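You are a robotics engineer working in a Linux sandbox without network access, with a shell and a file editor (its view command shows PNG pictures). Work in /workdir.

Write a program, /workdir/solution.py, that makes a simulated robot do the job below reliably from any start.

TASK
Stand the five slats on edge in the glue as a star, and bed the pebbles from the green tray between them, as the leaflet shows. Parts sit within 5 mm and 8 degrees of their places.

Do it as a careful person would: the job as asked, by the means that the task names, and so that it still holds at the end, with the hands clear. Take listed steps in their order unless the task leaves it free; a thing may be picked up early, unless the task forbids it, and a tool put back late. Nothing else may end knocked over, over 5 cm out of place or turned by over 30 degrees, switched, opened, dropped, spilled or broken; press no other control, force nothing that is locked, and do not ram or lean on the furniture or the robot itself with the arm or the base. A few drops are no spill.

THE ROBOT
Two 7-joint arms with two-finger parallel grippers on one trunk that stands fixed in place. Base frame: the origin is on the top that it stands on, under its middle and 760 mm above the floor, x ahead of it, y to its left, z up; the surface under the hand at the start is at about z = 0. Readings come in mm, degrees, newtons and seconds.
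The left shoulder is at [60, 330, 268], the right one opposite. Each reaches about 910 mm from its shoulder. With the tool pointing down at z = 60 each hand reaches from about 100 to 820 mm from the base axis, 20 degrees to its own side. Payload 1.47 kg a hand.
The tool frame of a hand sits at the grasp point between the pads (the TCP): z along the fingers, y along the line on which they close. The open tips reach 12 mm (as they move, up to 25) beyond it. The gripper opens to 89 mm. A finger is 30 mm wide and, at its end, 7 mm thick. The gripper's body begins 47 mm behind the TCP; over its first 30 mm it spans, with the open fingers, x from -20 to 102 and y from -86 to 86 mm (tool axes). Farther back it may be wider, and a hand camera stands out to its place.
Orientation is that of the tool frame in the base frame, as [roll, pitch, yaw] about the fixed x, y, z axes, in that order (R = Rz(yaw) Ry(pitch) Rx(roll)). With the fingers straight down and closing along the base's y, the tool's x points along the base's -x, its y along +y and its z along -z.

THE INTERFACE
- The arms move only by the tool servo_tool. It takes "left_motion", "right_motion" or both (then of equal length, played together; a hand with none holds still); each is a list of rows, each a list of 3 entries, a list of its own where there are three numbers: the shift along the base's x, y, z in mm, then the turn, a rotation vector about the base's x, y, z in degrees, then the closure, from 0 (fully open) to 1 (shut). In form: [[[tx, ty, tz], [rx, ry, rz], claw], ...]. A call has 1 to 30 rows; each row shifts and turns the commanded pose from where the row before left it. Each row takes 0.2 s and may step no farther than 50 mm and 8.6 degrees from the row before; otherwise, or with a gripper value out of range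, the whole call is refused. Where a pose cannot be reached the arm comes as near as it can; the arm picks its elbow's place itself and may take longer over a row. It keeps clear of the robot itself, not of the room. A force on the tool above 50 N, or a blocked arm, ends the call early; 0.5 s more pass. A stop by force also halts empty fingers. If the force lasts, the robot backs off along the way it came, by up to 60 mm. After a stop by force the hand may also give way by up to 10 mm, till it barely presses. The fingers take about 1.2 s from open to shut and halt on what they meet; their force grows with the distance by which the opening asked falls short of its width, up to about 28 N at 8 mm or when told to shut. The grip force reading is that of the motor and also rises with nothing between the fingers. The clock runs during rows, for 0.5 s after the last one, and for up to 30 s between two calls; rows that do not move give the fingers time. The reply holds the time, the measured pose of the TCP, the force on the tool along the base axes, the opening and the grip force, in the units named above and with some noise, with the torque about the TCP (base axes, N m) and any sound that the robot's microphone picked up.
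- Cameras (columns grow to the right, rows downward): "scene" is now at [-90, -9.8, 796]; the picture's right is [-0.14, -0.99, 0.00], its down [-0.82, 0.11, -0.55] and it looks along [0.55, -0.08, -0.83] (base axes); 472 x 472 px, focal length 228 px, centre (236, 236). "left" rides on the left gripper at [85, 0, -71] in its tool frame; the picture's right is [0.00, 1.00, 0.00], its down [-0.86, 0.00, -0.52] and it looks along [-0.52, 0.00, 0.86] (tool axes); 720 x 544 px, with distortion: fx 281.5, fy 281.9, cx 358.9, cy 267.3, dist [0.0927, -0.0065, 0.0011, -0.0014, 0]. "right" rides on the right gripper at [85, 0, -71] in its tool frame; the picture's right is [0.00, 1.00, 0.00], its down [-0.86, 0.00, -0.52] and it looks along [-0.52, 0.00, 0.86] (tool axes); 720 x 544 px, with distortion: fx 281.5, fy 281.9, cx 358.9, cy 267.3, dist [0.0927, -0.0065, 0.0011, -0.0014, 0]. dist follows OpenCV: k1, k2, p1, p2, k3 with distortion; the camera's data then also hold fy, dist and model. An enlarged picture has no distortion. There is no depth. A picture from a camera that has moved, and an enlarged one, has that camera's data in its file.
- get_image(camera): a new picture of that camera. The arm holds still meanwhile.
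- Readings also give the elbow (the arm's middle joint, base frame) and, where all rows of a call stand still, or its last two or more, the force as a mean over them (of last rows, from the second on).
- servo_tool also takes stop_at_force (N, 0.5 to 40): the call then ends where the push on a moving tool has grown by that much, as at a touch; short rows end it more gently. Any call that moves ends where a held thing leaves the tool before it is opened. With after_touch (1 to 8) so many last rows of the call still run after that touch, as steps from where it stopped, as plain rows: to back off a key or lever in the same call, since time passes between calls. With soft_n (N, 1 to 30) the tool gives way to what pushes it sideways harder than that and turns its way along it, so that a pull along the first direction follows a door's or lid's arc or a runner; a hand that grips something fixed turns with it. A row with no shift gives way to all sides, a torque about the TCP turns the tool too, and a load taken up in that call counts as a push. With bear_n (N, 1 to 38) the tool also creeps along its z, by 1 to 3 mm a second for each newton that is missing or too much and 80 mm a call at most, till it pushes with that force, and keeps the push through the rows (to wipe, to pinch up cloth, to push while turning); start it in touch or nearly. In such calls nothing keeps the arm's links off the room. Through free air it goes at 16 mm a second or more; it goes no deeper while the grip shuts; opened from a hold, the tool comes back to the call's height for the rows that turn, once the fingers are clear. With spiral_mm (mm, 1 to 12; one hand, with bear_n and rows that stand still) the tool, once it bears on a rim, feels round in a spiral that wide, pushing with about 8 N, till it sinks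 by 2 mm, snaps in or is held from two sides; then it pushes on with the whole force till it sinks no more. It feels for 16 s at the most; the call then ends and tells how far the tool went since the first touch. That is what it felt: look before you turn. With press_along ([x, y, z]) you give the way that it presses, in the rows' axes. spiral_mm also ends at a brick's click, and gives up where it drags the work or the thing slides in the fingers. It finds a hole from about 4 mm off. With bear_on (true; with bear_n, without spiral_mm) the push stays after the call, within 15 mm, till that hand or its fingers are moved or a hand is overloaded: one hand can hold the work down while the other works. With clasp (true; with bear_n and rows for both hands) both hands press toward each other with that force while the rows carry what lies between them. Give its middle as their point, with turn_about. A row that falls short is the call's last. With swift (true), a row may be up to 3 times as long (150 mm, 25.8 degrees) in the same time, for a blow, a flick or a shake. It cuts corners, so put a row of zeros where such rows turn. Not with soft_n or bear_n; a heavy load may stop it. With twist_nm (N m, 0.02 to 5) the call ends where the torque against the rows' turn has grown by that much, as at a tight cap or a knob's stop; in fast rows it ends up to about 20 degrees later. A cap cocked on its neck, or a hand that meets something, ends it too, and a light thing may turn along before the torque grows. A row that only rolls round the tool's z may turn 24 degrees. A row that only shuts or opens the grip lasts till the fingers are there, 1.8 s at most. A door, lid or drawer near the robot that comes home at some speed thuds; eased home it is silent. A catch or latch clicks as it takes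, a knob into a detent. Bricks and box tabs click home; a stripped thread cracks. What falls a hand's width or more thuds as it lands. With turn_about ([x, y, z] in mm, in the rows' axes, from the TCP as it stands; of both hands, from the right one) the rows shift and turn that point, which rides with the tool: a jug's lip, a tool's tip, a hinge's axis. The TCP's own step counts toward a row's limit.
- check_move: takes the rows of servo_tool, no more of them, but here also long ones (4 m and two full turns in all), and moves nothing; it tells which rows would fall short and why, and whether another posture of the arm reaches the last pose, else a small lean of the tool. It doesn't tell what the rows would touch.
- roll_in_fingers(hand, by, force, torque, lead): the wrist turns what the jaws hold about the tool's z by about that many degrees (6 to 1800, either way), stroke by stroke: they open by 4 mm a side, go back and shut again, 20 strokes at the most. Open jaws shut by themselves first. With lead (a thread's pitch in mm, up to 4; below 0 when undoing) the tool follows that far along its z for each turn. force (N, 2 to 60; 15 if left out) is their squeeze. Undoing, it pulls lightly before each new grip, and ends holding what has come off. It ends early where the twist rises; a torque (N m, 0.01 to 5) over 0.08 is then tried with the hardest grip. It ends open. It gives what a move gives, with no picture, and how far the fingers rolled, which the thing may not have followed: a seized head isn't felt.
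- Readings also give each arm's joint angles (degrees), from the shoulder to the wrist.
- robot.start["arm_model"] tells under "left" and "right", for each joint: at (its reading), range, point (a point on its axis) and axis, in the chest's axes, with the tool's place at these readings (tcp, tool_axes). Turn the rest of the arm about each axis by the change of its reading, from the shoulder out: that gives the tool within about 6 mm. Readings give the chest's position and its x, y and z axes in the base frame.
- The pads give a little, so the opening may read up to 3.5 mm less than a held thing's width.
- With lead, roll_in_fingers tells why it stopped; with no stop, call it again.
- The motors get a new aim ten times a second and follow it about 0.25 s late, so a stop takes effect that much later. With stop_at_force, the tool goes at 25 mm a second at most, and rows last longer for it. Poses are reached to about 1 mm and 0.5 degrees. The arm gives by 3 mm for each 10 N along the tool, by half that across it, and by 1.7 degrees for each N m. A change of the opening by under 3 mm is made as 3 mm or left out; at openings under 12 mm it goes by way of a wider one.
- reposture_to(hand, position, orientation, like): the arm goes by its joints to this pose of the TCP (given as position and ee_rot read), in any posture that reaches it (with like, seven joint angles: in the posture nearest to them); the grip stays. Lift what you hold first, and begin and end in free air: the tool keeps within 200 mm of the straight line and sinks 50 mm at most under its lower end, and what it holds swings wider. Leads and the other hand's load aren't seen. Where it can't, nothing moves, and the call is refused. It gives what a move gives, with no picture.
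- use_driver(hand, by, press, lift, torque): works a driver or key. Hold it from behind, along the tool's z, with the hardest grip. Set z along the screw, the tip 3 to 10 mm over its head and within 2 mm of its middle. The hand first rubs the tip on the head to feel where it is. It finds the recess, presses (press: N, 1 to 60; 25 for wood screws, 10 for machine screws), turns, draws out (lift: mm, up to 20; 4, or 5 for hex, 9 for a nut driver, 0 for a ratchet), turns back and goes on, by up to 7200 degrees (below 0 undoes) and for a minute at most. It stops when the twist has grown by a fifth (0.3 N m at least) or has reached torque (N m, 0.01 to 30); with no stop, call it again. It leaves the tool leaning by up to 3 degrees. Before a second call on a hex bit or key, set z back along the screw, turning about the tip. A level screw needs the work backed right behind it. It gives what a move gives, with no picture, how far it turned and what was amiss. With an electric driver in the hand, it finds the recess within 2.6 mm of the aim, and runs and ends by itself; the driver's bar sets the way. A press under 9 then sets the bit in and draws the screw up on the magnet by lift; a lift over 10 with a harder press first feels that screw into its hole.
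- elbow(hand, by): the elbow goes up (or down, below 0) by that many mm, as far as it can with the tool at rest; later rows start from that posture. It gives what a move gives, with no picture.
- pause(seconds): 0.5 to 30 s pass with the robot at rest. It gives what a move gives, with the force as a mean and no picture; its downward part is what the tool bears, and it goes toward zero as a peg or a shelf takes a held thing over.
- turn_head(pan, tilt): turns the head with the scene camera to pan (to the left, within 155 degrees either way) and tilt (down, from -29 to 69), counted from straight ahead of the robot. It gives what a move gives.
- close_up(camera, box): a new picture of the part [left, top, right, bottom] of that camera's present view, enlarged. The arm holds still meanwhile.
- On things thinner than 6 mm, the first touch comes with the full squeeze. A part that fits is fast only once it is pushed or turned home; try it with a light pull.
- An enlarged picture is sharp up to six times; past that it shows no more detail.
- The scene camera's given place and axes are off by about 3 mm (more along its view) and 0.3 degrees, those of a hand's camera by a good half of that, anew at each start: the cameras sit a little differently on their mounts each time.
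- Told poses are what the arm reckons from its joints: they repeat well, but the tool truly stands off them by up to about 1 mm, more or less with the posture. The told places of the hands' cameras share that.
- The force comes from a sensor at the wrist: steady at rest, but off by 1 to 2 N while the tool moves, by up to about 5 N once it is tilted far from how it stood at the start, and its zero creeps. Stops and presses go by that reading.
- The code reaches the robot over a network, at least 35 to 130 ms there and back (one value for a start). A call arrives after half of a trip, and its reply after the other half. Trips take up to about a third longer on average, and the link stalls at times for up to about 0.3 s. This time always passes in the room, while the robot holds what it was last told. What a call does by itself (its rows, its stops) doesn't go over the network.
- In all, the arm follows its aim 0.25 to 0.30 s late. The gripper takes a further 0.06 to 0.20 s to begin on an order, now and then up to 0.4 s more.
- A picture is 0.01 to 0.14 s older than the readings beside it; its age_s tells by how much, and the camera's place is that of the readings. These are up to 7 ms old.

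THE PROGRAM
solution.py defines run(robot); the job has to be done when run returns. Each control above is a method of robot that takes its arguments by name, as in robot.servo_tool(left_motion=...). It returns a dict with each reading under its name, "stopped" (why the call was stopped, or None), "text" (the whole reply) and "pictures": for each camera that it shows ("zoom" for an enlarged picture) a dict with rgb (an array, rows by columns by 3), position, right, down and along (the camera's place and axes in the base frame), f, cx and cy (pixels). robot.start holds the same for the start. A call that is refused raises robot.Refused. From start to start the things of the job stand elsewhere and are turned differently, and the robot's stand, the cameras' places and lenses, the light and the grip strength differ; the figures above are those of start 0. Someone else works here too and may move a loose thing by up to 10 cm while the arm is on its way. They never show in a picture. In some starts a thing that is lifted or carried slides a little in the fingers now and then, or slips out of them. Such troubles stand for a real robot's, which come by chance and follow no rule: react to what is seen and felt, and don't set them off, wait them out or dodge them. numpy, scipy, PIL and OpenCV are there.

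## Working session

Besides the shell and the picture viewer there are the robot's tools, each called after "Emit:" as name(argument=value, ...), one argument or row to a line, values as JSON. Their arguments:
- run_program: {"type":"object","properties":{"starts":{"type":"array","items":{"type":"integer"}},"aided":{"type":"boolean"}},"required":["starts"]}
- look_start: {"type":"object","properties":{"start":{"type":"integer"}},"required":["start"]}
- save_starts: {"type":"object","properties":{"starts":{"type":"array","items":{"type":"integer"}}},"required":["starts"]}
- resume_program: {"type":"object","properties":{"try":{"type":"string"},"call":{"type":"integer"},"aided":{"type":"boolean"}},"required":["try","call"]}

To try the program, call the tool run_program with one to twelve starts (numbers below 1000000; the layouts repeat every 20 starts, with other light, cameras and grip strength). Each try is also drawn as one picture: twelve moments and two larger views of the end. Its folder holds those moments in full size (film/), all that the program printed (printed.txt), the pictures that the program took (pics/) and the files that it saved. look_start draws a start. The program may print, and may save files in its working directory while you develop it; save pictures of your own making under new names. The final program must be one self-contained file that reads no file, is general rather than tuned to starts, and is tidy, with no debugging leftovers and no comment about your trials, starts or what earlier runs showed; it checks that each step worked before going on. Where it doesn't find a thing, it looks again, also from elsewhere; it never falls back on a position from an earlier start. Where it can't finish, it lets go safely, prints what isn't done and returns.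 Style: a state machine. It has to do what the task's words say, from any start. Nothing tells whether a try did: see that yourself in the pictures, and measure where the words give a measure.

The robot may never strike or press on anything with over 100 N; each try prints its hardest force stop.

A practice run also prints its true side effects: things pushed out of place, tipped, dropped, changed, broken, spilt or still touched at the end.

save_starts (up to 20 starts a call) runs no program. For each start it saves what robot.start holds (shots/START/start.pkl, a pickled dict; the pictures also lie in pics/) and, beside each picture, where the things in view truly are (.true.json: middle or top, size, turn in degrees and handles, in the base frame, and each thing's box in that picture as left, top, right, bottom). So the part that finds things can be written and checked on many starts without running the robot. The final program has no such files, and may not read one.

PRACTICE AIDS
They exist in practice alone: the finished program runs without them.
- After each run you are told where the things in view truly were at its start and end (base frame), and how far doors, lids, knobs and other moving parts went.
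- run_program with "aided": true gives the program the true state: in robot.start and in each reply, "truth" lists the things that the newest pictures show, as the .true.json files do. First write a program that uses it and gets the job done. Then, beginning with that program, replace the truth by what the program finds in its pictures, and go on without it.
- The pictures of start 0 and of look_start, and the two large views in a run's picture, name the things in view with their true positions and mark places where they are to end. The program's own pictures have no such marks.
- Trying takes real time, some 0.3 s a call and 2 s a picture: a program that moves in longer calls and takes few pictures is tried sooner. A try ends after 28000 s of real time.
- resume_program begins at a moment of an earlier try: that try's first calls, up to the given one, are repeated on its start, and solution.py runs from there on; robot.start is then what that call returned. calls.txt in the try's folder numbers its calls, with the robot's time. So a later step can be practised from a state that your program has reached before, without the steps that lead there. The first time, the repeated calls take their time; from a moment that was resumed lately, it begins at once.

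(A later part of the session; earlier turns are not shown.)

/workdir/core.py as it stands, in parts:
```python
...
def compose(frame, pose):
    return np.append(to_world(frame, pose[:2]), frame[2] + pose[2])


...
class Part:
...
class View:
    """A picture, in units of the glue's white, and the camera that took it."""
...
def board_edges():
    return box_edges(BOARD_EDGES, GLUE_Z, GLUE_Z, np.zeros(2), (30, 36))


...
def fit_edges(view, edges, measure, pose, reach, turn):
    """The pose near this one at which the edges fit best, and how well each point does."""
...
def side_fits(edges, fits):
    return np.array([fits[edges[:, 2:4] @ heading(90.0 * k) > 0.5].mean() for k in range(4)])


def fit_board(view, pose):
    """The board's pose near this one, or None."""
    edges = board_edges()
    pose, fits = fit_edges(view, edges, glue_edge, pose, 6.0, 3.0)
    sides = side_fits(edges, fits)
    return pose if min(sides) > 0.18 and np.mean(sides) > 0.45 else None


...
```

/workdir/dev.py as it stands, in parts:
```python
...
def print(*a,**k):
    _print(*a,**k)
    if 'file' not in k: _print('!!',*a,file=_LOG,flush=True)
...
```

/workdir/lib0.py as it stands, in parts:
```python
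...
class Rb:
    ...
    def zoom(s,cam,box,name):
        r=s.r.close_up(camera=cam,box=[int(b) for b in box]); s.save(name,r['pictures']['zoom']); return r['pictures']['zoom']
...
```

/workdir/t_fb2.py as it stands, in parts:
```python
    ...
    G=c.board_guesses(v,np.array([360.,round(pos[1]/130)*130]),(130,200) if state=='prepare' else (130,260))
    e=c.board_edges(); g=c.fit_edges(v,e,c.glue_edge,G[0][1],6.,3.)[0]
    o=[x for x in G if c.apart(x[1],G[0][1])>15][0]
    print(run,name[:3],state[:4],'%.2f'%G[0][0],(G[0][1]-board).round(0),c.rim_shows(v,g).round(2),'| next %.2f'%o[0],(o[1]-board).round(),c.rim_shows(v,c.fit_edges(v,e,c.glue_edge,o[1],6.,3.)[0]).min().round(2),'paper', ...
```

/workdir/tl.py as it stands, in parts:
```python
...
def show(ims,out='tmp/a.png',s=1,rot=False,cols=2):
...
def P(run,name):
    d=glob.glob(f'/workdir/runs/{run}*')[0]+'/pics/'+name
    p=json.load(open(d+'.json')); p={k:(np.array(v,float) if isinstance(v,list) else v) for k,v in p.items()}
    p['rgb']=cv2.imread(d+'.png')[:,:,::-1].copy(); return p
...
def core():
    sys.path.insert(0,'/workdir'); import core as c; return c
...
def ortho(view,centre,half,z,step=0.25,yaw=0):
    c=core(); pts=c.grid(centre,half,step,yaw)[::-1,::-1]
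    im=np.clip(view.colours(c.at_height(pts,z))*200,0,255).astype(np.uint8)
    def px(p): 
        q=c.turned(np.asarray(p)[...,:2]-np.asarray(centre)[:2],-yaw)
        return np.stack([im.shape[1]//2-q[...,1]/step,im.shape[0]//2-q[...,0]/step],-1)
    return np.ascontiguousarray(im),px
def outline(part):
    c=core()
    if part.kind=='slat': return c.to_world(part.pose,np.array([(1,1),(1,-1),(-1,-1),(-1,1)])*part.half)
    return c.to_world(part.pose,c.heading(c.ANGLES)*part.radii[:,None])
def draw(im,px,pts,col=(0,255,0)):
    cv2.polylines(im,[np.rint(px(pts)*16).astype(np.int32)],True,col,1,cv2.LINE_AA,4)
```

Emit:
run_program(
  starts=[100,101,102,103,104,105,106,107,108,109],
)

```text
start 100: the program ran to its end; ended at 1418 s after 695 calls; force stops 0; side effects: none; picture: runs/040_start100/film.png
truly, at the start (base frame, mm): painted slat middle [364.0, 277.0, 19.0], turned -97.0 degrees; painted slat middle [360.0, 237.0, 19.0], turned -97.0 degrees; painted slat middle [355.0, 197.0, 19.0], turned -97.0 degrees; painted slat middle [339.0, 176.0, 19.0], turned 82.0 degrees; painted slat middle [346.0, 118.0, 19.0], turned -97.0 degrees; oval pebble middle [504.0, -254.0, 13.0], turned -5.0 degrees; oval pebble middle [450.0, -403.0, 13.0], turned 4.0 degrees; oval pebble middle [509.0, -402.0, 12.0], turned -11.0 degrees; oval pebble middle [395.0, -302.0, 12.0], turned -10.0 degrees; oval pebble middle [509.0, -350.0, 12.0], turned -10.0 degrees; oval pebble middle [396.0, -201.0, 12.0], turned 4.0 degrees; oval pebble middle [507.0, -202.0, 12.0], turned -23.0 degrees; oval pebble middle [393.0, -253.0, 12.0], turned -20.0 degrees; oval pebble middle [396.0, -403.0, 12.0], turned -15.0 degrees; oval pebble middle [449.0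, -303.0, 12.0], turned 12.0 degrees; oval pebble middle [448.0, -253.0, 12.0], turned 16.0 degrees
truly, at the end (base frame, mm): painted slat middle [307.0, -84.0, 19.0], turned 130.0 degrees; painted slat middle [411.0, -81.0, 19.0], turned -127.0 degrees; painted slat middle [304.0, -6.0, 19.0], turned -126.0 degrees; painted slat middle [357.0, -43.0, 19.0], turned 2.0 degrees; painted slat middle [409.0, -4.0, 19.0], turned -50.0 degrees; oval pebble middle [315.0, -47.0, 17.0], turned 2.0 degrees; oval pebble middle [284.0, -65.0, 17.0], turned -108.0 degrees; oval pebble middle [283.0, -26.0, 17.0], turned -69.0 degrees; oval pebble middle [435.0, -22.0, 17.0], turned -109.0 degrees; oval pebble middle [340.0, -89.0, 16.0], turned -104.0 degrees; oval pebble middle [381.0, -87.0, 16.0], turned -74.0 degrees; oval pebble middle [313.0, -108.0, 16.0], turned -142.0 degrees; oval pebble middle [403.0, 19.0, 16.0], turned -140.0 degrees; oval pebble middle [406.0, -103.0, 16.0], turned -34.0 degrees; speckled round pebble middle [313.0, -443.0, 10.0], turned -109.0 degrees; large speckled angular pebble middle [312.0, -470.0, 9.0], turned 99.0 degrees
truly, parts that move: blower dial turns from 0 (shut) to 100 (open) degrees: 0 at the start, 0 to 0 on the way, 0 at the end
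CARRY: the left arm did not get there: stopped in row 12 (left hand): the held thing left the tool; the commanded pose is now the measured one
PICK: the left arm was stopped as it rose: stopped in row 5 (left hand): the held thing left the tool; the commanded pose is now the measured one
CARRY: the left arm did not get there: stopped in row 6 (left hand): the held thing left the tool; the commanded pose is now the measured one
The star is complete.

start 101: the program ran to its end; ended at 1319 s after 660 calls; force stops 0; side effects: none; picture: runs/040_start101/film.png
truly, at the start (base frame, mm): painted slat middle [376.0, 253.0, 19.0], turned -90.0 degrees; painted slat middle [376.0, 213.0, 19.0], turned -90.0 degrees; painted slat middle [376.0, 173.0, 19.0], turned -90.0 degrees; painted slat middle [376.0, 133.0, 19.0], turned -90.0 degrees; painted slat middle [377.0, 93.0, 19.0], turned -90.0 degrees; oval pebble middle [504.0, -254.0, 13.0], turned -5.0 degrees; oval pebble middle [450.0, -403.0, 13.0], turned 4.0 degrees; oval pebble middle [509.0, -402.0, 12.0], turned -11.0 degrees; oval pebble middle [395.0, -302.0, 12.0], turned -10.0 degrees; oval pebble middle [509.0, -350.0, 12.0], turned -10.0 degrees; oval pebble middle [396.0, -201.0, 12.0], turned 4.0 degrees; oval pebble middle [507.0, -202.0, 12.0], turned -23.0 degrees; oval pebble middle [393.0, -253.0, 12.0], turned -20.0 degrees; oval pebble middle [396.0, -403.0, 12.0], turned -15.0 degrees; oval pebble middle [449.0, -303.0, 12.0], turned 12.0 degrees; oval pebble middle [448.0, -253.0, 12.0], turned 16.0 degrees
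truly, at the end (base frame, mm): painted slat middle [309.0, -85.0, 19.0], turned -51.0 degrees; painted slat middle [412.0, -83.0, 19.0], turned -127.0 degrees; painted slat middle [306.0, -6.0, 19.0], turned -127.0 degrees; painted slat middle [411.0, -5.0, 19.0], turned -50.0 degrees; painted slat middle [358.0, -44.0, 19.0], turned 1.0 degrees; oval pebble middle [317.0, -46.0, 17.0], turned 3.0 degrees; oval pebble middle [285.0, -26.0, 17.0], turned -71.0 degrees; oval pebble middle [284.0, -64.0, 17.0], turned -108.0 degrees; oval pebble middle [436.0, -23.0, 17.0], turned -110.0 degrees; oval pebble middle [342.0, -89.0, 16.0], turned -102.0 degrees; oval pebble middle [382.0, -87.0, 16.0], turned -73.0 degrees; oval pebble middle [381.0, -3.0, 16.0], turned -107.0 degrees; oval pebble middle [338.0, -1.0, 16.0], turned -75.0 degrees; oval pebble middle [314.0, -106.0, 16.0], turned -144.0 degrees; oval pebble middle [405.0, 18.0, 16.0], turned -142.0 degrees; oval pebble middle [407.0, -105.0, 16.0], turned -33.0 degrees
The star is complete.

start 102: the program ran to its end; ended at 1317 s after 655 calls; force stops 0; side effects: none; picture: runs/040_start102/film.png
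truly, at the start (base frame, mm): painted slat middle [308.0, 251.0, 19.0], turned -58.0 degrees; painted slat middle [329.0, 217.0, 19.0], turned -58.0 degrees; painted slat middle [350.0, 183.0, 19.0], turned -58.0 degrees; painted slat middle [371.0, 149.0, 19.0], turned -58.0 degrees; painted slat middle [392.0, 115.0, 19.0], turned -58.0 degrees; oval pebble middle [504.0, -254.0, 13.0], turned -5.0 degrees; oval pebble middle [450.0, -403.0, 13.0], turned 4.0 degrees; oval pebble middle [509.0, -402.0, 12.0], turned -11.0 degrees; oval pebble middle [395.0, -302.0, 12.0], turned -10.0 degrees; oval pebble middle [509.0, -350.0, 12.0], turned -10.0 degrees; oval pebble middle [396.0, -201.0, 12.0], turned 4.0 degrees; oval pebble middle [507.0, -202.0, 12.0], turned -23.0 degrees; oval pebble middle [393.0, -253.0, 12.0], turned -20.0 degrees; oval pebble middle [396.0, -403.0, 12.0], turned -15.0 degrees; oval pebble middle [449.0, -303.0, 12.0], turned 12.0 degrees; oval pebble middle [448.0, -253.0, 12.0], turned 16.0 degrees
truly, at the end (base frame, mm): painted slat middle [307.0, -85.0, 19.0], turned -51.0 degrees; painted slat middle [411.0, -84.0, 19.0], turned -127.0 degrees; painted slat middle [411.0, -6.0, 19.0], turned -51.0 degrees; painted slat middle [356.0, -44.0, 19.0], turned 1.0 degrees; painted slat middle [305.0, -9.0, 19.0], turned -127.0 degrees; oval pebble middle [403.0, -46.0, 17.0], turned 1.0 degrees; oval pebble middle [316.0, -48.0, 17.0], turned 2.0 degrees; oval pebble middle [283.0, -68.0, 17.0], turned -108.0 degrees; oval pebble middle [283.0, -28.0, 17.0], turned -69.0 degrees; oval pebble middle [437.0, -65.0, 17.0], turned -69.0 degrees; oval pebble middle [435.0, -24.0, 17.0], turned -108.0 degrees; oval pebble middle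 [339.0, -92.0, 16.0], turned -104.0 degrees; oval pebble middle [382.0, -90.0, 16.0], turned -74.0 degrees; oval pebble middle [335.0, -4.0, 16.0], turned -74.0 degrees; oval pebble middle [313.0, 13.0, 16.0], turned -33.0 degrees; oval pebble middle [313.0, -109.0, 16.0], turned -136.0 degrees
SET_DOWN: the black part came to rest 14 mm above the glue
The star is complete.

start 103: the program ran to its end; ended at 1320 s after 663 calls; force stops 0; side effects: none; picture: runs/040_start103/film.png
truly, at the start (base frame, mm): painted slat middle [336.0, 251.0, 19.0], turned -64.0 degrees; painted slat middle [353.0, 215.0, 19.0], turned -64.0 degrees; painted slat middle [370.0, 179.0, 19.0], turned -64.0 degrees; painted slat middle [388.0, 143.0, 19.0], turned -64.0 degrees; painted slat middle [405.0, 107.0, 19.0], turned -64.0 degrees; oval pebble middle [504.0, -254.0, 13.0], turned -5.0 degrees; oval pebble middle [450.0, -403.0, 13.0], turned 4.0 degrees; oval pebble middle [509.0, -402.0, 12.0], turned -11.0 degrees; oval pebble middle [395.0, -302.0, 12.0], turned -10.0 degrees; oval pebble middle [509.0, -350.0, 12.0], turned -10.0 degrees; oval pebble middle [396.0, -201.0, 12.0], turned 4.0 degrees; oval pebble middle [507.0, -202.0, 12.0], turned -23.0 degrees; oval pebble middle [393.0, -253.0, 12.0], turned -20.0 degrees; oval pebble middle [396.0, -403.0, 12.0], turned -15.0 degrees; oval pebble middle [449.0, -303.0, 12.0], turned 12.0 degrees; oval pebble middle [448.0, -253.0, 12.0], turned 16.0 degrees
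truly, at the end (base frame, mm): painted slat middle [306.0, -86.0, 19.0], turned -51.0 degrees; painted slat middle [411.0, -82.0, 19.0], turned -126.0 degrees; painted slat middle [305.0, -7.0, 19.0], turned -127.0 degrees; painted slat middle [411.0, -6.0, 19.0], turned -51.0 degrees; painted slat middle [359.0, -46.0, 19.0], turned 1.0 degrees; oval pebble middle [315.0, -47.0, 17.0], turned 2.0 degrees; oval pebble middle [285.0, -66.0, 17.0], turned -109.0 degrees; oval pebble middle [283.0, -27.0, 17.0], turned -68.0 degrees; oval pebble middle [338.0, -1.0, 16.0], turned -74.0 degrees; oval pebble middle [338.0, -89.0, 16.0], turned -103.0 degrees; oval pebble middle [380.0, -2.0, 16.0], turned -104.0 degrees; oval pebble middle [381.0, -89.0, 16.0], turned -74.0 degrees; oval pebble middle [314.0, -109.0, 16.0], turned -144.0 degrees; oval pebble middle [403.0, 18.0, 16.0], turned -141.0 degrees; oval pebble middle [405.0, -106.0, 16.0], turned -34.0 degrees; speckled round pebble middle [313.0, -443.0, 10.0], turned -109.0 degrees
truly, parts that move: blower dial turns from 0 (shut) to 100 (open) degrees: 0 at the start, 0 to 0 on the way, 0 at the end
The star is complete.

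start 104: the program ran to its end; ended at 1265 s after 665 calls; force stops 0; side effects: none; picture: runs/040_start104/film.png
truly, at the start (base frame, mm): painted slat middle [312.0, 267.0, 19.0], turned -83.0 degrees; painted slat middle [317.0, 227.0, 19.0], turned -83.0 degrees; painted slat middle [322.0, 187.0, 19.0], turned -83.0 degrees; painted slat middle [326.0, 147.0, 19.0], turned -83.0 degrees; painted slat middle [331.0, 108.0, 19.0], turned -83.0 degrees; oval pebble middle [504.0, -254.0, 13.0], turned -5.0 degrees; oval pebble middle [450.0, -403.0, 13.0], turned 4.0 degrees; oval pebble middle [509.0, -402.0, 12.0], turned -11.0 degrees; oval pebble middle [395.0, -302.0, 12.0], turned -10.0 degrees; oval pebble middle [509.0, -350.0, 12.0], turned -10.0 degrees; oval pebble middle [396.0, -201.0, 12.0], turned 4.0 degrees; oval pebble middle [507.0, -202.0, 12.0], turned -23.0 degrees; oval pebble middle [393.0, -253.0, 12.0], turned -20.0 degrees; oval pebble middle [396.0, -403.0, 12.0], turned -15.0 degrees; oval pebble middle [449.0, -303.0, 12.0], turned 12.0 degrees; oval pebble middle [448.0, -253.0, 12.0], turned 16.0 degrees
truly, at the end (base frame, mm): painted slat middle [308.0, -86.0, 19.0], turned -51.0 degrees; painted slat middle [412.0, -81.0, 19.0], turned -126.0 degrees; painted slat middle [306.0, -8.0, 19.0], turned -126.0 degrees; painted slat middle [410.0, -4.0, 19.0], turned -50.0 degrees; painted slat middle [359.0, -43.0, 19.0], turned 3.0 degrees; oval pebble middle [315.0, -48.0, 17.0], turned 3.0 degrees; oval pebble middle [282.0, -27.0, 17.0], turned -69.0 degrees; oval pebble middle [282.0, -68.0, 17.0], turned -109.0 degrees; oval pebble middle [435.0, -24.0, 17.0], turned -108.0 degrees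; oval pebble middle [380.0, -89.0, 16.0], turned -73.0 degrees; oval pebble middle [379.0, 0.0, 16.0], turned -103.0 degrees; oval pebble middle [337.0, -91.0, 16.0], turned -103.0 degrees; oval pebble middle [314.0, -110.0, 16.0], turned -142.0 degrees; oval pebble middle [403.0, 18.0, 16.0], turned -141.0 degrees; oval pebble middle [406.0, -105.0, 16.0], turned -33.0 degrees; speckled round pebble middle [313.0, -443.0, 10.0], turned -109.0 degrees
The star is complete.

start 105: the program ran to its end; ended at 1384 s after 696 calls; force stops 0; side effects: none; picture: runs/040_start105/film.png
truly, at the start (base frame, mm): painted slat middle [389.0, 255.0, 19.0], turned -92.0 degrees; painted slat middle [388.0, 215.0, 19.0], turned -92.0 degrees; painted slat middle [387.0, 175.0, 19.0], turned -92.0 degrees; painted slat middle [385.0, 135.0, 19.0], turned -92.0 degrees; painted slat middle [384.0, 95.0, 19.0], turned -92.0 degrees; oval pebble middle [504.0, -254.0, 13.0], turned -5.0 degrees; oval pebble middle [450.0, -403.0, 13.0], turned 4.0 degrees; oval pebble middle [509.0, -402.0, 12.0], turned -11.0 degrees; oval pebble middle [395.0, -302.0, 12.0], turned -10.0 degrees; oval pebble middle [509.0, -350.0, 12.0], turned -10.0 degrees; oval pebble middle [396.0, -201.0, 12.0], turned 4.0 degrees; oval pebble middle [507.0, -202.0, 12.0], turned -23.0 degrees; oval pebble middle [393.0, -253.0, 12.0], turned -20.0 degrees; oval pebble middle [396.0, -403.0, 12.0], turned -15.0 degrees; oval pebble middle [464.0, -316.0, 12.0], turned -119.0 degrees; oval pebble middle [448.0, -253.0, 12.0], turned 16.0 degrees
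truly, at the end (base frame, mm): painted slat middle [308.0, -85.0, 19.0], turned -50.0 degrees; painted slat middle [414.0, -79.0, 19.0], turned -125.0 degrees; painted slat middle [306.0, -7.0, 19.0], turned -126.0 degrees; painted slat middle [411.0, -2.0, 19.0], turned -50.0 degrees; painted slat middle [359.0, -41.0, 19.0], turned 2.0 degrees; oval pebble middle [318.0, -45.0, 17.0], turned 2.0 degrees; oval pebble middle [404.0, -41.0, 17.0], turned 1.0 degrees; oval pebble middle [434.0, -60.0, 17.0], turned -68.0 degrees; oval pebble middle [283.0, -24.0, 17.0], turned -68.0 degrees; oval pebble middle [283.0, -63.0, 17.0], turned -106.0 degrees; oval pebble middle [434.0, -21.0, 17.0], turned -109.0 degrees; oval pebble middle [337.0, 0.0, 16.0], turned -73.0 degrees; oval pebble middle [383.0, -84.0, 16.0], turned -73.0 degrees; oval pebble middle [342.0, -88.0, 16.0], turned -103.0 degrees; oval pebble middle [314.0, -104.0, 16.0], turned -143.0 degrees; oval pebble middle [403.0, 20.0, 16.0], turned -141.0 degrees
truly, parts that move: blower dial turns from 0 (shut) to 100 (open) degrees: 0 at the start, 0 to 0 on the way, 0 at the end
SET_DOWN: the black part came to rest 15 mm above the glue
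The star is complete.

start 106: the program ran to its end; ended at 1608 s after 778 calls; force stops 0; side effects: none; picture: runs/040_start106/film.png
truly, at the start (base frame, mm): painted slat middle [319.0, 367.0, 19.0], turned -82.0 degrees; painted slat middle [325.0, 327.0, 19.0], turned -82.0 degrees; painted slat middle [331.0, 287.0, 19.0], turned -82.0 degrees; painted slat middle [337.0, 248.0, 19.0], turned -82.0 degrees; painted slat middle [342.0, 208.0, 19.0], turned -82.0 degrees; oval pebble middle [504.0, -154.0, 13.0], turned -5.0 degrees; oval pebble middle [450.0, -303.0, 13.0], turned 4.0 degrees; oval pebble middle [509.0, -302.0, 12.0], turned -11.0 degrees; oval pebble middle [395.0, -202.0, 12.0], turned -10.0 degrees; oval pebble middle [495.0, -253.0, 12.0], turned 163.0 degrees; oval pebble middle [396.0, -101.0, 12.0], turned 4.0 degrees; oval pebble middle [507.0, -102.0, 12.0], turned -23.0 degrees; oval pebble middle [393.0, -153.0, 12.0], turned -20.0 degrees; oval pebble middle [396.0, -303.0, 12.0], turned -15.0 degrees; oval pebble middle [449.0, -203.0, 12.0], turned 12.0 degrees; oval pebble middle [448.0, -153.0, 12.0], turned 16.0 degrees
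truly, at the end (base frame, mm): painted slat middle [309.0, 21.0, 19.0], turned -49.0 degrees; painted slat middle [413.0, 27.0, 19.0], turned -125.0 degrees; painted slat middle [307.0, 100.0, 19.0], turned -126.0 degrees; painted slat middle [411.0, 102.0, 19.0], turned -49.0 degrees; painted slat middle [361.0, 62.0, 19.0], turned 3.0 degrees; oval pebble middle [404.0, 64.0, 17.0], turned 2.0 degrees; oval pebble middle [320.0, 59.0, 17.0], turned 2.0 degrees; oval pebble middle [287.0, 41.0, 17.0], turned -107.0 degrees; oval pebble middle [286.0, 79.0, 17.0], turned -69.0 degrees; oval pebble middle [439.0, 47.0, 17.0], turned -69.0 degrees; oval pebble middle [438.0, 84.0, 17.0], turned -108.0 degrees; oval pebble middle [338.0, 104.0, 16.0], turned -69.0 degrees; oval pebble middle [385.0, 19.0, 17.0], turned -73.0 degrees; oval pebble middle [342.0, 19.0, 17.0], turned -103.0 degrees; oval pebble middle [314.0, 120.0, 16.0], turned -33.0 degrees; oval pebble middle [407.0, 125.0, 16.0], turned -137.0 degrees
truly, parts that move: blower dial turns from 0 (shut) to 100 (open) degrees: 0 at the start, 0 to 0 on the way, 0 at the end
SET_DOWN: the black part came to rest 16 mm above the glue
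SET_DOWN: the black part came to rest 14 mm above the glue
SET_DOWN: the black part came to rest 16 mm above the glue
SET_DOWN: the black part came to rest 16 mm above the glue
The star is complete.

start 107: the program ran to its end; ended at 1185 s after 626 calls; force stops 0; side effects: none; picture: runs/040_start107/film.png
truly, at the start (base frame, mm): painted slat middle [345.0, 219.0, 19.0], turned -74.0 degrees; painted slat middle [356.0, 181.0, 19.0], turned -74.0 degrees; painted slat middle [367.0, 142.0, 19.0], turned -74.0 degrees; painted slat middle [379.0, 104.0, 19.0], turned -74.0 degrees; painted slat middle [390.0, 65.0, 19.0], turned -74.0 degrees; oval pebble middle [504.0, -304.0, 13.0], turned -5.0 degrees; oval pebble middle [450.0, -453.0, 13.0], turned 4.0 degrees; oval pebble middle [509.0, -452.0, 12.0], turned -11.0 degrees; oval pebble middle [395.0, -352.0, 12.0], turned -10.0 degrees; oval pebble middle [509.0, -399.0, 12.0], turned -10.0 degrees; oval pebble middle [396.0, -251.0, 12.0], turned 4.0 degrees; oval pebble middle [508.0, -252.0, 12.0], turned -23.0 degrees; oval pebble middle [393.0, -303.0, 12.0], turned -20.0 degrees; oval pebble middle [396.0, -453.0, 12.0], turned -15.0 degrees; oval pebble middle [449.0, -353.0, 12.0], turned 12.0 degrees; oval pebble middle [448.0, -303.0, 12.0], turned 16.0 degrees
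truly, at the end (base frame, mm): painted slat middle [307.0, -135.0, 19.0], turned -50.0 degrees; painted slat middle [412.0, -131.0, 19.0], turned -126.0 degrees; painted slat middle [305.0, -57.0, 19.0], turned -126.0 degrees; painted slat middle [410.0, -53.0, 19.0], turned -50.0 degrees; painted slat middle [358.0, -95.0, 19.0], turned 2.0 degrees; oval pebble middle [316.0, -98.0, 17.0], turned 2.0 degrees; oval pebble middle [282.0, -77.0, 17.0], turned -68.0 degrees; oval pebble middle [282.0, -117.0, 17.0], turned -107.0 degrees; oval pebble middle [434.0, -71.0, 17.0], turned -108.0 degrees; oval pebble middle [336.0, -52.0, 16.0], turned -74.0 degrees; oval pebble middle [382.0, -139.0, 16.0], turned -74.0 degrees; oval pebble middle [337.0, -139.0, 16.0], turned -103.0 degrees; oval pebble middle [313.0, -158.0, 16.0], turned -144.0 degrees; oval pebble middle [403.0, -32.0, 16.0], turned -141.0 degrees; oval pebble middle [406.0, -155.0, 16.0], turned -34.0 degrees; speckled chipped pebble middle [305.0, -459.0, 10.0], turned -149.0 degrees
The star is complete.

start 108: the program ran to its end; ended at 1265 s after 646 calls; force stops 0; side effects: none; picture: runs/040_start108/film.png
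truly, at the start (base frame, mm): painted slat middle [337.0, 202.0, 19.0], turned -108.0 degrees; painted slat middle [325.0, 164.0, 19.0], turned -108.0 degrees; painted slat middle [312.0, 126.0, 19.0], turned -108.0 degrees; painted slat middle [300.0, 88.0, 19.0], turned -108.0 degrees; painted slat middle [288.0, 50.0, 19.0], turned -108.0 degrees; oval pebble middle [504.0, -304.0, 13.0], turned -5.0 degrees; oval pebble middle [450.0, -453.0, 13.0], turned 4.0 degrees; oval pebble middle [509.0, -452.0, 12.0], turned -11.0 degrees; oval pebble middle [395.0, -352.0, 12.0], turned -10.0 degrees; oval pebble middle [509.0, -399.0, 12.0], turned -10.0 degrees; oval pebble middle [396.0, -251.0, 12.0], turned 4.0 degrees; oval pebble middle [508.0, -252.0, 12.0], turned -23.0 degrees; oval pebble middle [393.0, -303.0, 12.0], turned -20.0 degrees; oval pebble middle [396.0, -453.0, 12.0], turned -15.0 degrees; oval pebble middle [450.0, -367.0, 12.0], turned -160.0 degrees; oval pebble middle [448.0, -303.0, 12.0], turned 16.0 degrees
truly, at the end (base frame, mm): painted slat middle [308.0, -134.0, 19.0], turned 130.0 degrees; painted slat middle [411.0, -131.0, 19.0], turned -126.0 degrees; painted slat middle [305.0, -58.0, 19.0], turned -126.0 degrees; painted slat middle [410.0, -54.0, 19.0], turned 130.0 degrees; painted slat middle [358.0, -95.0, 19.0], turned -178.0 degrees; oval pebble middle [316.0, -99.0, 17.0], turned 2.0 degrees; oval pebble middle [283.0, -116.0, 17.0], turned -108.0 degrees; oval pebble middle [284.0, -77.0, 17.0], turned -68.0 degrees; oval pebble middle [434.0, -73.0, 17.0], turned -108.0 degrees; oval pebble middle [339.0, -140.0, 16.0], turned -104.0 degrees; oval pebble middle [382.0, -136.0, 16.0], turned -74.0 degrees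; oval pebble middle [379.0, -49.0, 16.0], turned -102.0 degrees; oval pebble middle [337.0, -52.0, 16.0], turned -74.0 degrees; oval pebble middle [314.0, -158.0, 16.0], turned -143.0 degrees; oval pebble middle [403.0, -32.0, 16.0], turned -141.0 degrees; oval pebble middle [406.0, -155.0, 16.0], turned -33.0 degrees
truly, parts that move: blower dial turns from 0 (shut) to 100 (open) degrees: 0 at the start, 0 to 0 on the way, 0 at the end
The star is complete.

start 109: the program ran to its end; ended at 1213 s after 647 calls; force stops 0; side effects: none; picture: runs/040_start109/film.png
truly, at the start (base frame, mm): painted slat middle [334.0, 210.0, 19.0], turned -83.0 degrees; painted slat middle [339.0, 171.0, 19.0], turned -83.0 degrees; painted slat middle [344.0, 131.0, 19.0], turned -83.0 degrees; painted slat middle [349.0, 91.0, 19.0], turned -83.0 degrees; painted slat middle [354.0, 51.0, 19.0], turned -83.0 degrees; oval pebble middle [502.0, -294.0, 13.0], turned -5.0 degrees; oval pebble middle [449.0, -444.0, 13.0], turned 5.0 degrees; oval pebble middle [508.0, -443.0, 12.0], turned -10.0 degrees; oval pebble middle [394.0, -343.0, 12.0], turned -10.0 degrees; oval pebble middle [508.0, -390.0, 12.0], turned -10.0 degrees; oval pebble middle [394.0, -242.0, 12.0], turned 5.0 degrees; oval pebble middle [506.0, -242.0, 12.0], turned -23.0 degrees; oval pebble middle [391.0, -294.0, 12.0], turned -20.0 degrees; oval pebble middle [396.0, -444.0, 12.0], turned -14.0 degrees; oval pebble middle [447.0, -343.0, 12.0], turned 12.0 degrees; oval pebble middle [447.0, -294.0, 12.0], turned 17.0 degrees
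truly, at the end (base frame, mm): painted slat middle [307.0, -135.0, 19.0], turned -50.0 degrees; painted slat middle [412.0, -132.0, 19.0], turned -127.0 degrees; painted slat middle [306.0, -57.0, 19.0], turned -126.0 degrees; painted slat middle [359.0, -94.0, 19.0], turned 2.0 degrees; painted slat middle [411.0, -55.0, 19.0], turned -51.0 degrees; oval pebble middle [315.0, -97.0, 17.0], turned 1.0 degrees; oval pebble middle [404.0, -93.0, 17.0], turned 2.0 degrees; oval pebble middle [437.0, -112.0, 17.0], turned -70.0 degrees; oval pebble middle [283.0, -77.0, 17.0], turned -68.0 degrees; oval pebble middle [283.0, -115.0, 17.0], turned -105.0 degrees; oval pebble middle [436.0, -73.0, 17.0], turned -109.0 degrees; oval pebble middle [380.0, -140.0, 16.0], turned -75.0 degrees; oval pebble middle [338.0, -138.0, 16.0], turned -104.0 degrees; oval pebble middle [312.0, -35.0, 16.0], turned -34.0 degrees; oval pebble middle [406.0, -155.0, 16.0], turned -34.0 degrees; oval pebble middle [403.0, -32.0, 16.0], turned -141.0 degrees
The star is complete.
```

```bash
cd /workdir && ls runs/040_start100 runs/040_start100/film && ls runs/040_start100/pics | tail -6 && ls *.py *.sh && cat runs/040_start100/printed.txt
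```

```text
runs/040_start100:
calls.txt
film
film.png
pics
printed.txt
solution.py

runs/040_start100/film:
00_0s.png
01_50s.png
02_88s.png
03_142s.png
04_229s.png
05_354s.png
06_492s.png
07_678s.png
08_837s.png
09_1033s.png
10_1207s.png
11_1418s.png
753_zoom.json
753_zoom.png
755_zoom.json
755_zoom.png
757_zoom.json
757_zoom.png
an1.py
an10.py
an11.py
an2.py
an3.py
an4.py
an5.py
an6.py
an7.py
an8.py
an9.py
core.py
dev.py
geo.py
lib0.py
mk.py
opt.py
sm.sh
solution.py
sr.sh
sv.sh
t1.py
t10.py
t11.py
t12.py
t13.py
t14.py
t2.py
t3.py
t4.py
t5.py
t6.py
t7.py
t8.py
t9.py
t_br.py
t_cand.py
t_cls.py
t_fb.py
t_fb2.py
t_fb3.py
t_fb4.py
t_fb5.py
t_floor.py
t_gap.py
t_gap2.py
t_grey.py
t_miss.py
t_rack.py
t_stat.py
t_sway.py
t_v.py
t_wedge.py
tl.py
vis.py
CARRY: the left arm did not get there: stopped in row 12 (left hand): the held thing left the tool; the commanded pose is now the measured one
PICK: the left arm was stopped as it rose: stopped in row 5 (left hand): the held thing left the tool; the commanded pose is now the measured one
CARRY: the left arm did not get there: stopped in row 6 (left hand): the held thing left the tool; the commanded pose is now the measured one
The star is complete.
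```

View /workdir/runs/040_start106/film.png

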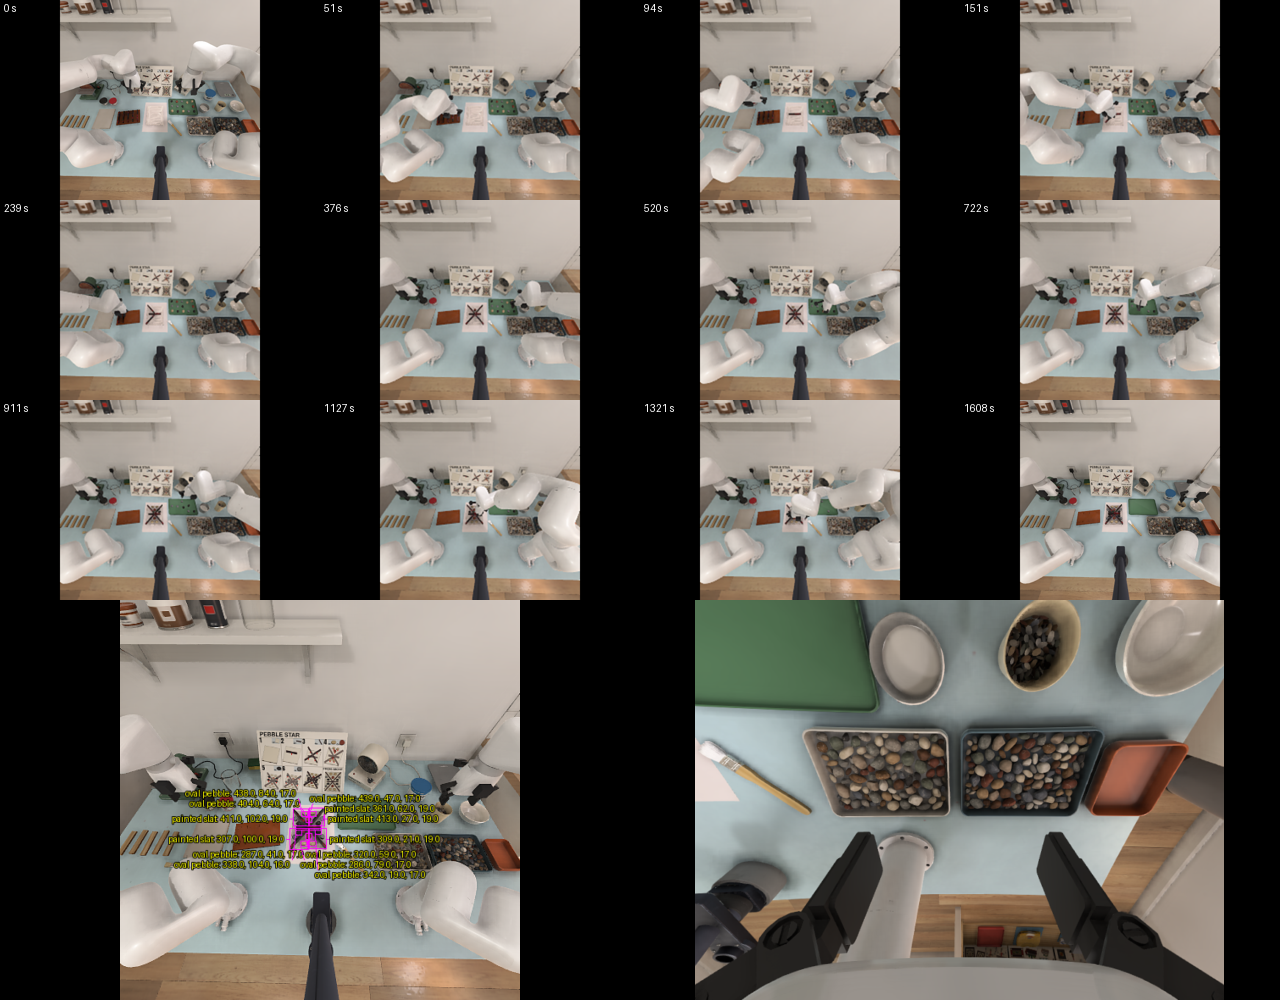

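```bash
cd /workdir && cat tl.py | head -60; python - <<'E'
import json,glob
for s in (0,6,7,9):
    f=glob.glob(f'shots/{s}/pics/*.true.json')
    names=set()
    for x in f:
        d=json.load(open(x))
        for t in (d if isinstance(d,list) else d.get('things',d)):
            n=t.get('name')
            if 'pebble' not in n and 'slat' not in n: names.add((n,str(t.get('middle') or t.get('top')),t.get('turn')))
    print(s,names)
E
tail -12 runs/040_start100/calls.txt | cut -c1-200
```

```text
import pickle,cv2,numpy as np,sys,json,glob
def L(run,name): return pickle.load(open(glob.glob(f'/workdir/runs/{run}*')[0]+f'/{name}.pkl','rb'))
def show(ims,out='tmp/a.png',s=1,rot=False,cols=2):
    o=[]
    for im in ims:
        if rot: im=cv2.rotate(im,cv2.ROTATE_180)
        if im.ndim==2: im=np.dstack([im]*3)
        o.append(cv2.resize(im,None,fx=s,fy=s,interpolation=cv2.INTER_CUBIC if s>=1 else cv2.INTER_AREA))
    H=max(i.shape[0] for i in o);W=max(i.shape[1] for i in o)
    cols=min(cols,len(o)); rows=-(-len(o)//cols)
    M=np.zeros((H*rows,W*cols,3),np.uint8)
    for k,i in enumerate(o): M[k//cols*H:k//cols*H+i.shape[0],k%cols*W:k%cols*W+i.shape[1]]=i
    cv2.imwrite('/workdir/'+out,M[:,:,::-1])
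def P(run,name):
    d=glob.glob(f'/workdir/runs/{run}*')[0]+'/pics/'+name
    p=json.load(open(d+'.json')); p={k:(np.array(v,float) if isinstance(v,list) else v) for k,v in p.items()}
    p['rgb']=cv2.imread(d+'.png')[:,:,::-1].copy(); return p
ST=[0,1,6,8,11,13,19,25]
def D(s,name,run='009'): return pickle.load(open(f'/workdir/runs/{run}_start{s}/{name}.pkl','rb'))
import importlib.util as _iu
def core():
    sys.path.insert(0,'/workdir'); import core as c; return c
def VS(run):
    d=glob.glob(f'/workdir/runs/{run}*')[0]
    vs=pickle.load(open(d+'/views.pkl','rb'))
    names=sorted((f.split('/')[-1][:-4] for f in glob.glob(d+'/pics/*.png') if not f.split('/')[-1].startswith('000_')),key=lambda n:int(n.split('_')[0]))
    for v in vs:
        v['name']=names[v['n']-1] if v['n']<=len(names) else None; v['run']=run
    return vs
def V(v):
    c=core(); return c.View(P(v['run'],v['name']),v['position'],v['white'])
def PT(d):
    c=core(); return None if d is None else c.Part(d['kind'],d['pose'].copy(),d['floor'],d['upright'],d['exact'],traced=d.get('traced'))
def ortho(view,centre,half,z,step=0.25,yaw=0):
    c=core(); pts=c.grid(centre,half,step,yaw)[::-1,::-1]
    im=np.clip(view.colours(c.at_height(pts,z))*200,0,255).astype(np.uint8)
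    def px(p): 
        q=c.turned(np.asarray(p)[...,:2]-np.asarray(centre)[:2],-yaw)
        return np.stack([im.shape[1]//2-q[...,1]/step,im.shape[0]//2-q[...,0]/step],-1)
    return np.ascontiguousarray(im),px
def outline(part):
    c=core()
    if part.kind=='slat': return c.to_world(part.pose,np.array([(1,1),(1,-1),(-1,-1),(-1,1)])*part.half)
    return c.to_world(part.pose,c.heading(c.ANGLES)*part.radii[:,None])
def draw(im,px,pts,col=(0,255,0)):
    cv2.polylines(im,[np.rint(px(pts)*16).astype(np.int32)],True,col,1,cv2.LINE_AA,4)
0 set()
6 set()
7 set()
9 set()
684 1403.0 s close_up
685 1405.3 s servo_tool
686 1405.5 s close_up
687 1407.6 s servo_tool
688 1407.7 s close_up
689 1409.8 s servo_tool
690 1409.9 s close_up
691 1412.2 s servo_tool
692 1412.3 s close_up
693 1414.3 s servo_tool
694 1414.4 s close_up
695 1418.4 s servo_tool
```

```bash
cd /workdir && cat > chk.py <<'E'
"""Last overhead picture of each run, with the leaflet's places drawn on it."""
import sys,glob,json,numpy as np,cv2
from tl import *
c=core()
ims=[]
for d in sys.argv[2:]:
    run=d.split('/')[-1]
    names=sorted((f.split('/')[-1][:-4] for f in glob.glob(d+'/pics/*zoom.png')),key=lambda n:int(n.split('_')[0]))
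    for n in names[::-1]:
        p=P(run,n)
        if abs(p['position'][2]-310)<12: break
    white=np.percentile(p['rgb'].reshape(-1,3),80,axis=0)
    v=c.View(p,p['position'],white)
    b=c.fit_board(v,np.r_[p['position'][:2],1.5])
    im,px=ortho(v,b,(104,84),18,0.5,b[2])
    for kind,poses in c.LEAFLET:
        for q in poses:
            draw(im,px,outline(c.Part(kind,c.compose(b,np.array(q)),8.3)))
    cv2.putText(im,run[4:],(4,14),0,0.5,(0,0,255),1)
    print(run,n,b.round(1))
    ims.append(im)
show(ims,sys.argv[1],cols=4)
E
python chk.py tmp/end040.png runs/040_start10?
```

```text
Traceback (most recent call last):
  File "/workdir/chk.py", line 15, in <module>
    im,px=ortho(v,b,(104,84),18,0.5,b[2])
                                    ~^^^
TypeError: 'NoneType' object is not subscriptable
```

View /workdir/tmp/end040.png

```text
The path /workdir/tmp/end040.png does not exist. Please provide a valid path.
```

```bash
cd /workdir && python - <<'E'
s=open('chk.py').read()
s=s.replace("    b=c.fit_board(v,np.r_[p['position'][:2],1.5])\n","""    e=c.board_edges()
    b,f=max((c.fit_edges(v,e,c.glue_edge,np.r_[p['position'][:2]+o,1.5],6.0,3.0) for o in [(0,0),(5,0),(-5,0),(0,5),(0,-5)]),key=lambda r:r[1].mean())
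    print(p['position'].round(1),c.side_fits(e,f).round(2))
""")
open('chk.py','w').write(s)
E
python chk.py tmp/end040.png runs/040_start10?
```

```text
[359.3 -44.5 309.7] [0.78 0.84 0.09 0.32]
040_start100 729_zoom [360.6 -43.3   1.7]
[358.2 -43.1 310.2] [0.74 0.75 0.67 0.49]
040_start101 691_zoom [356.8 -44.4   1. ]
[359.9 -42.6 309.5] [0.78 0.72 0.   0.12]
040_start102 685_zoom [361.  -43.9   1.4]
[359.3 -43.  310.4] [0.77 0.91 0.43 0.34]
040_start103 692_zoom [358.9 -42.    1.4]
[354.9 -43.5 310.3] [0.76 0.66 0.02 0.18]
040_start104 694_zoom [355.8 -42.1   2. ]
[360.3 -43.1 309.7] [0.74 0.73 0.48 0.26]
040_start105 728_zoom [358.  -44.    1.4]
[364.3  63.  310. ] [0.79 0.69 0.14 0.18]
040_start106 811_zoom [363.6  60.9   2.3]
[357.6 -94.  309.4] [0.78 0.7  0.01 0.15]
040_start107 655_zoom [358.  -92.5   1.9]
[359.9 -94.3 310.1] [0.76 0.81 0.59 0.43]
040_start108 676_zoom [358.9 -93.7   1.9]
[358.3 -92.2 309.7] [0.72 0.76 0.65 0.49]
040_start109 676_zoom [357.7 -91.6   1.4]
```

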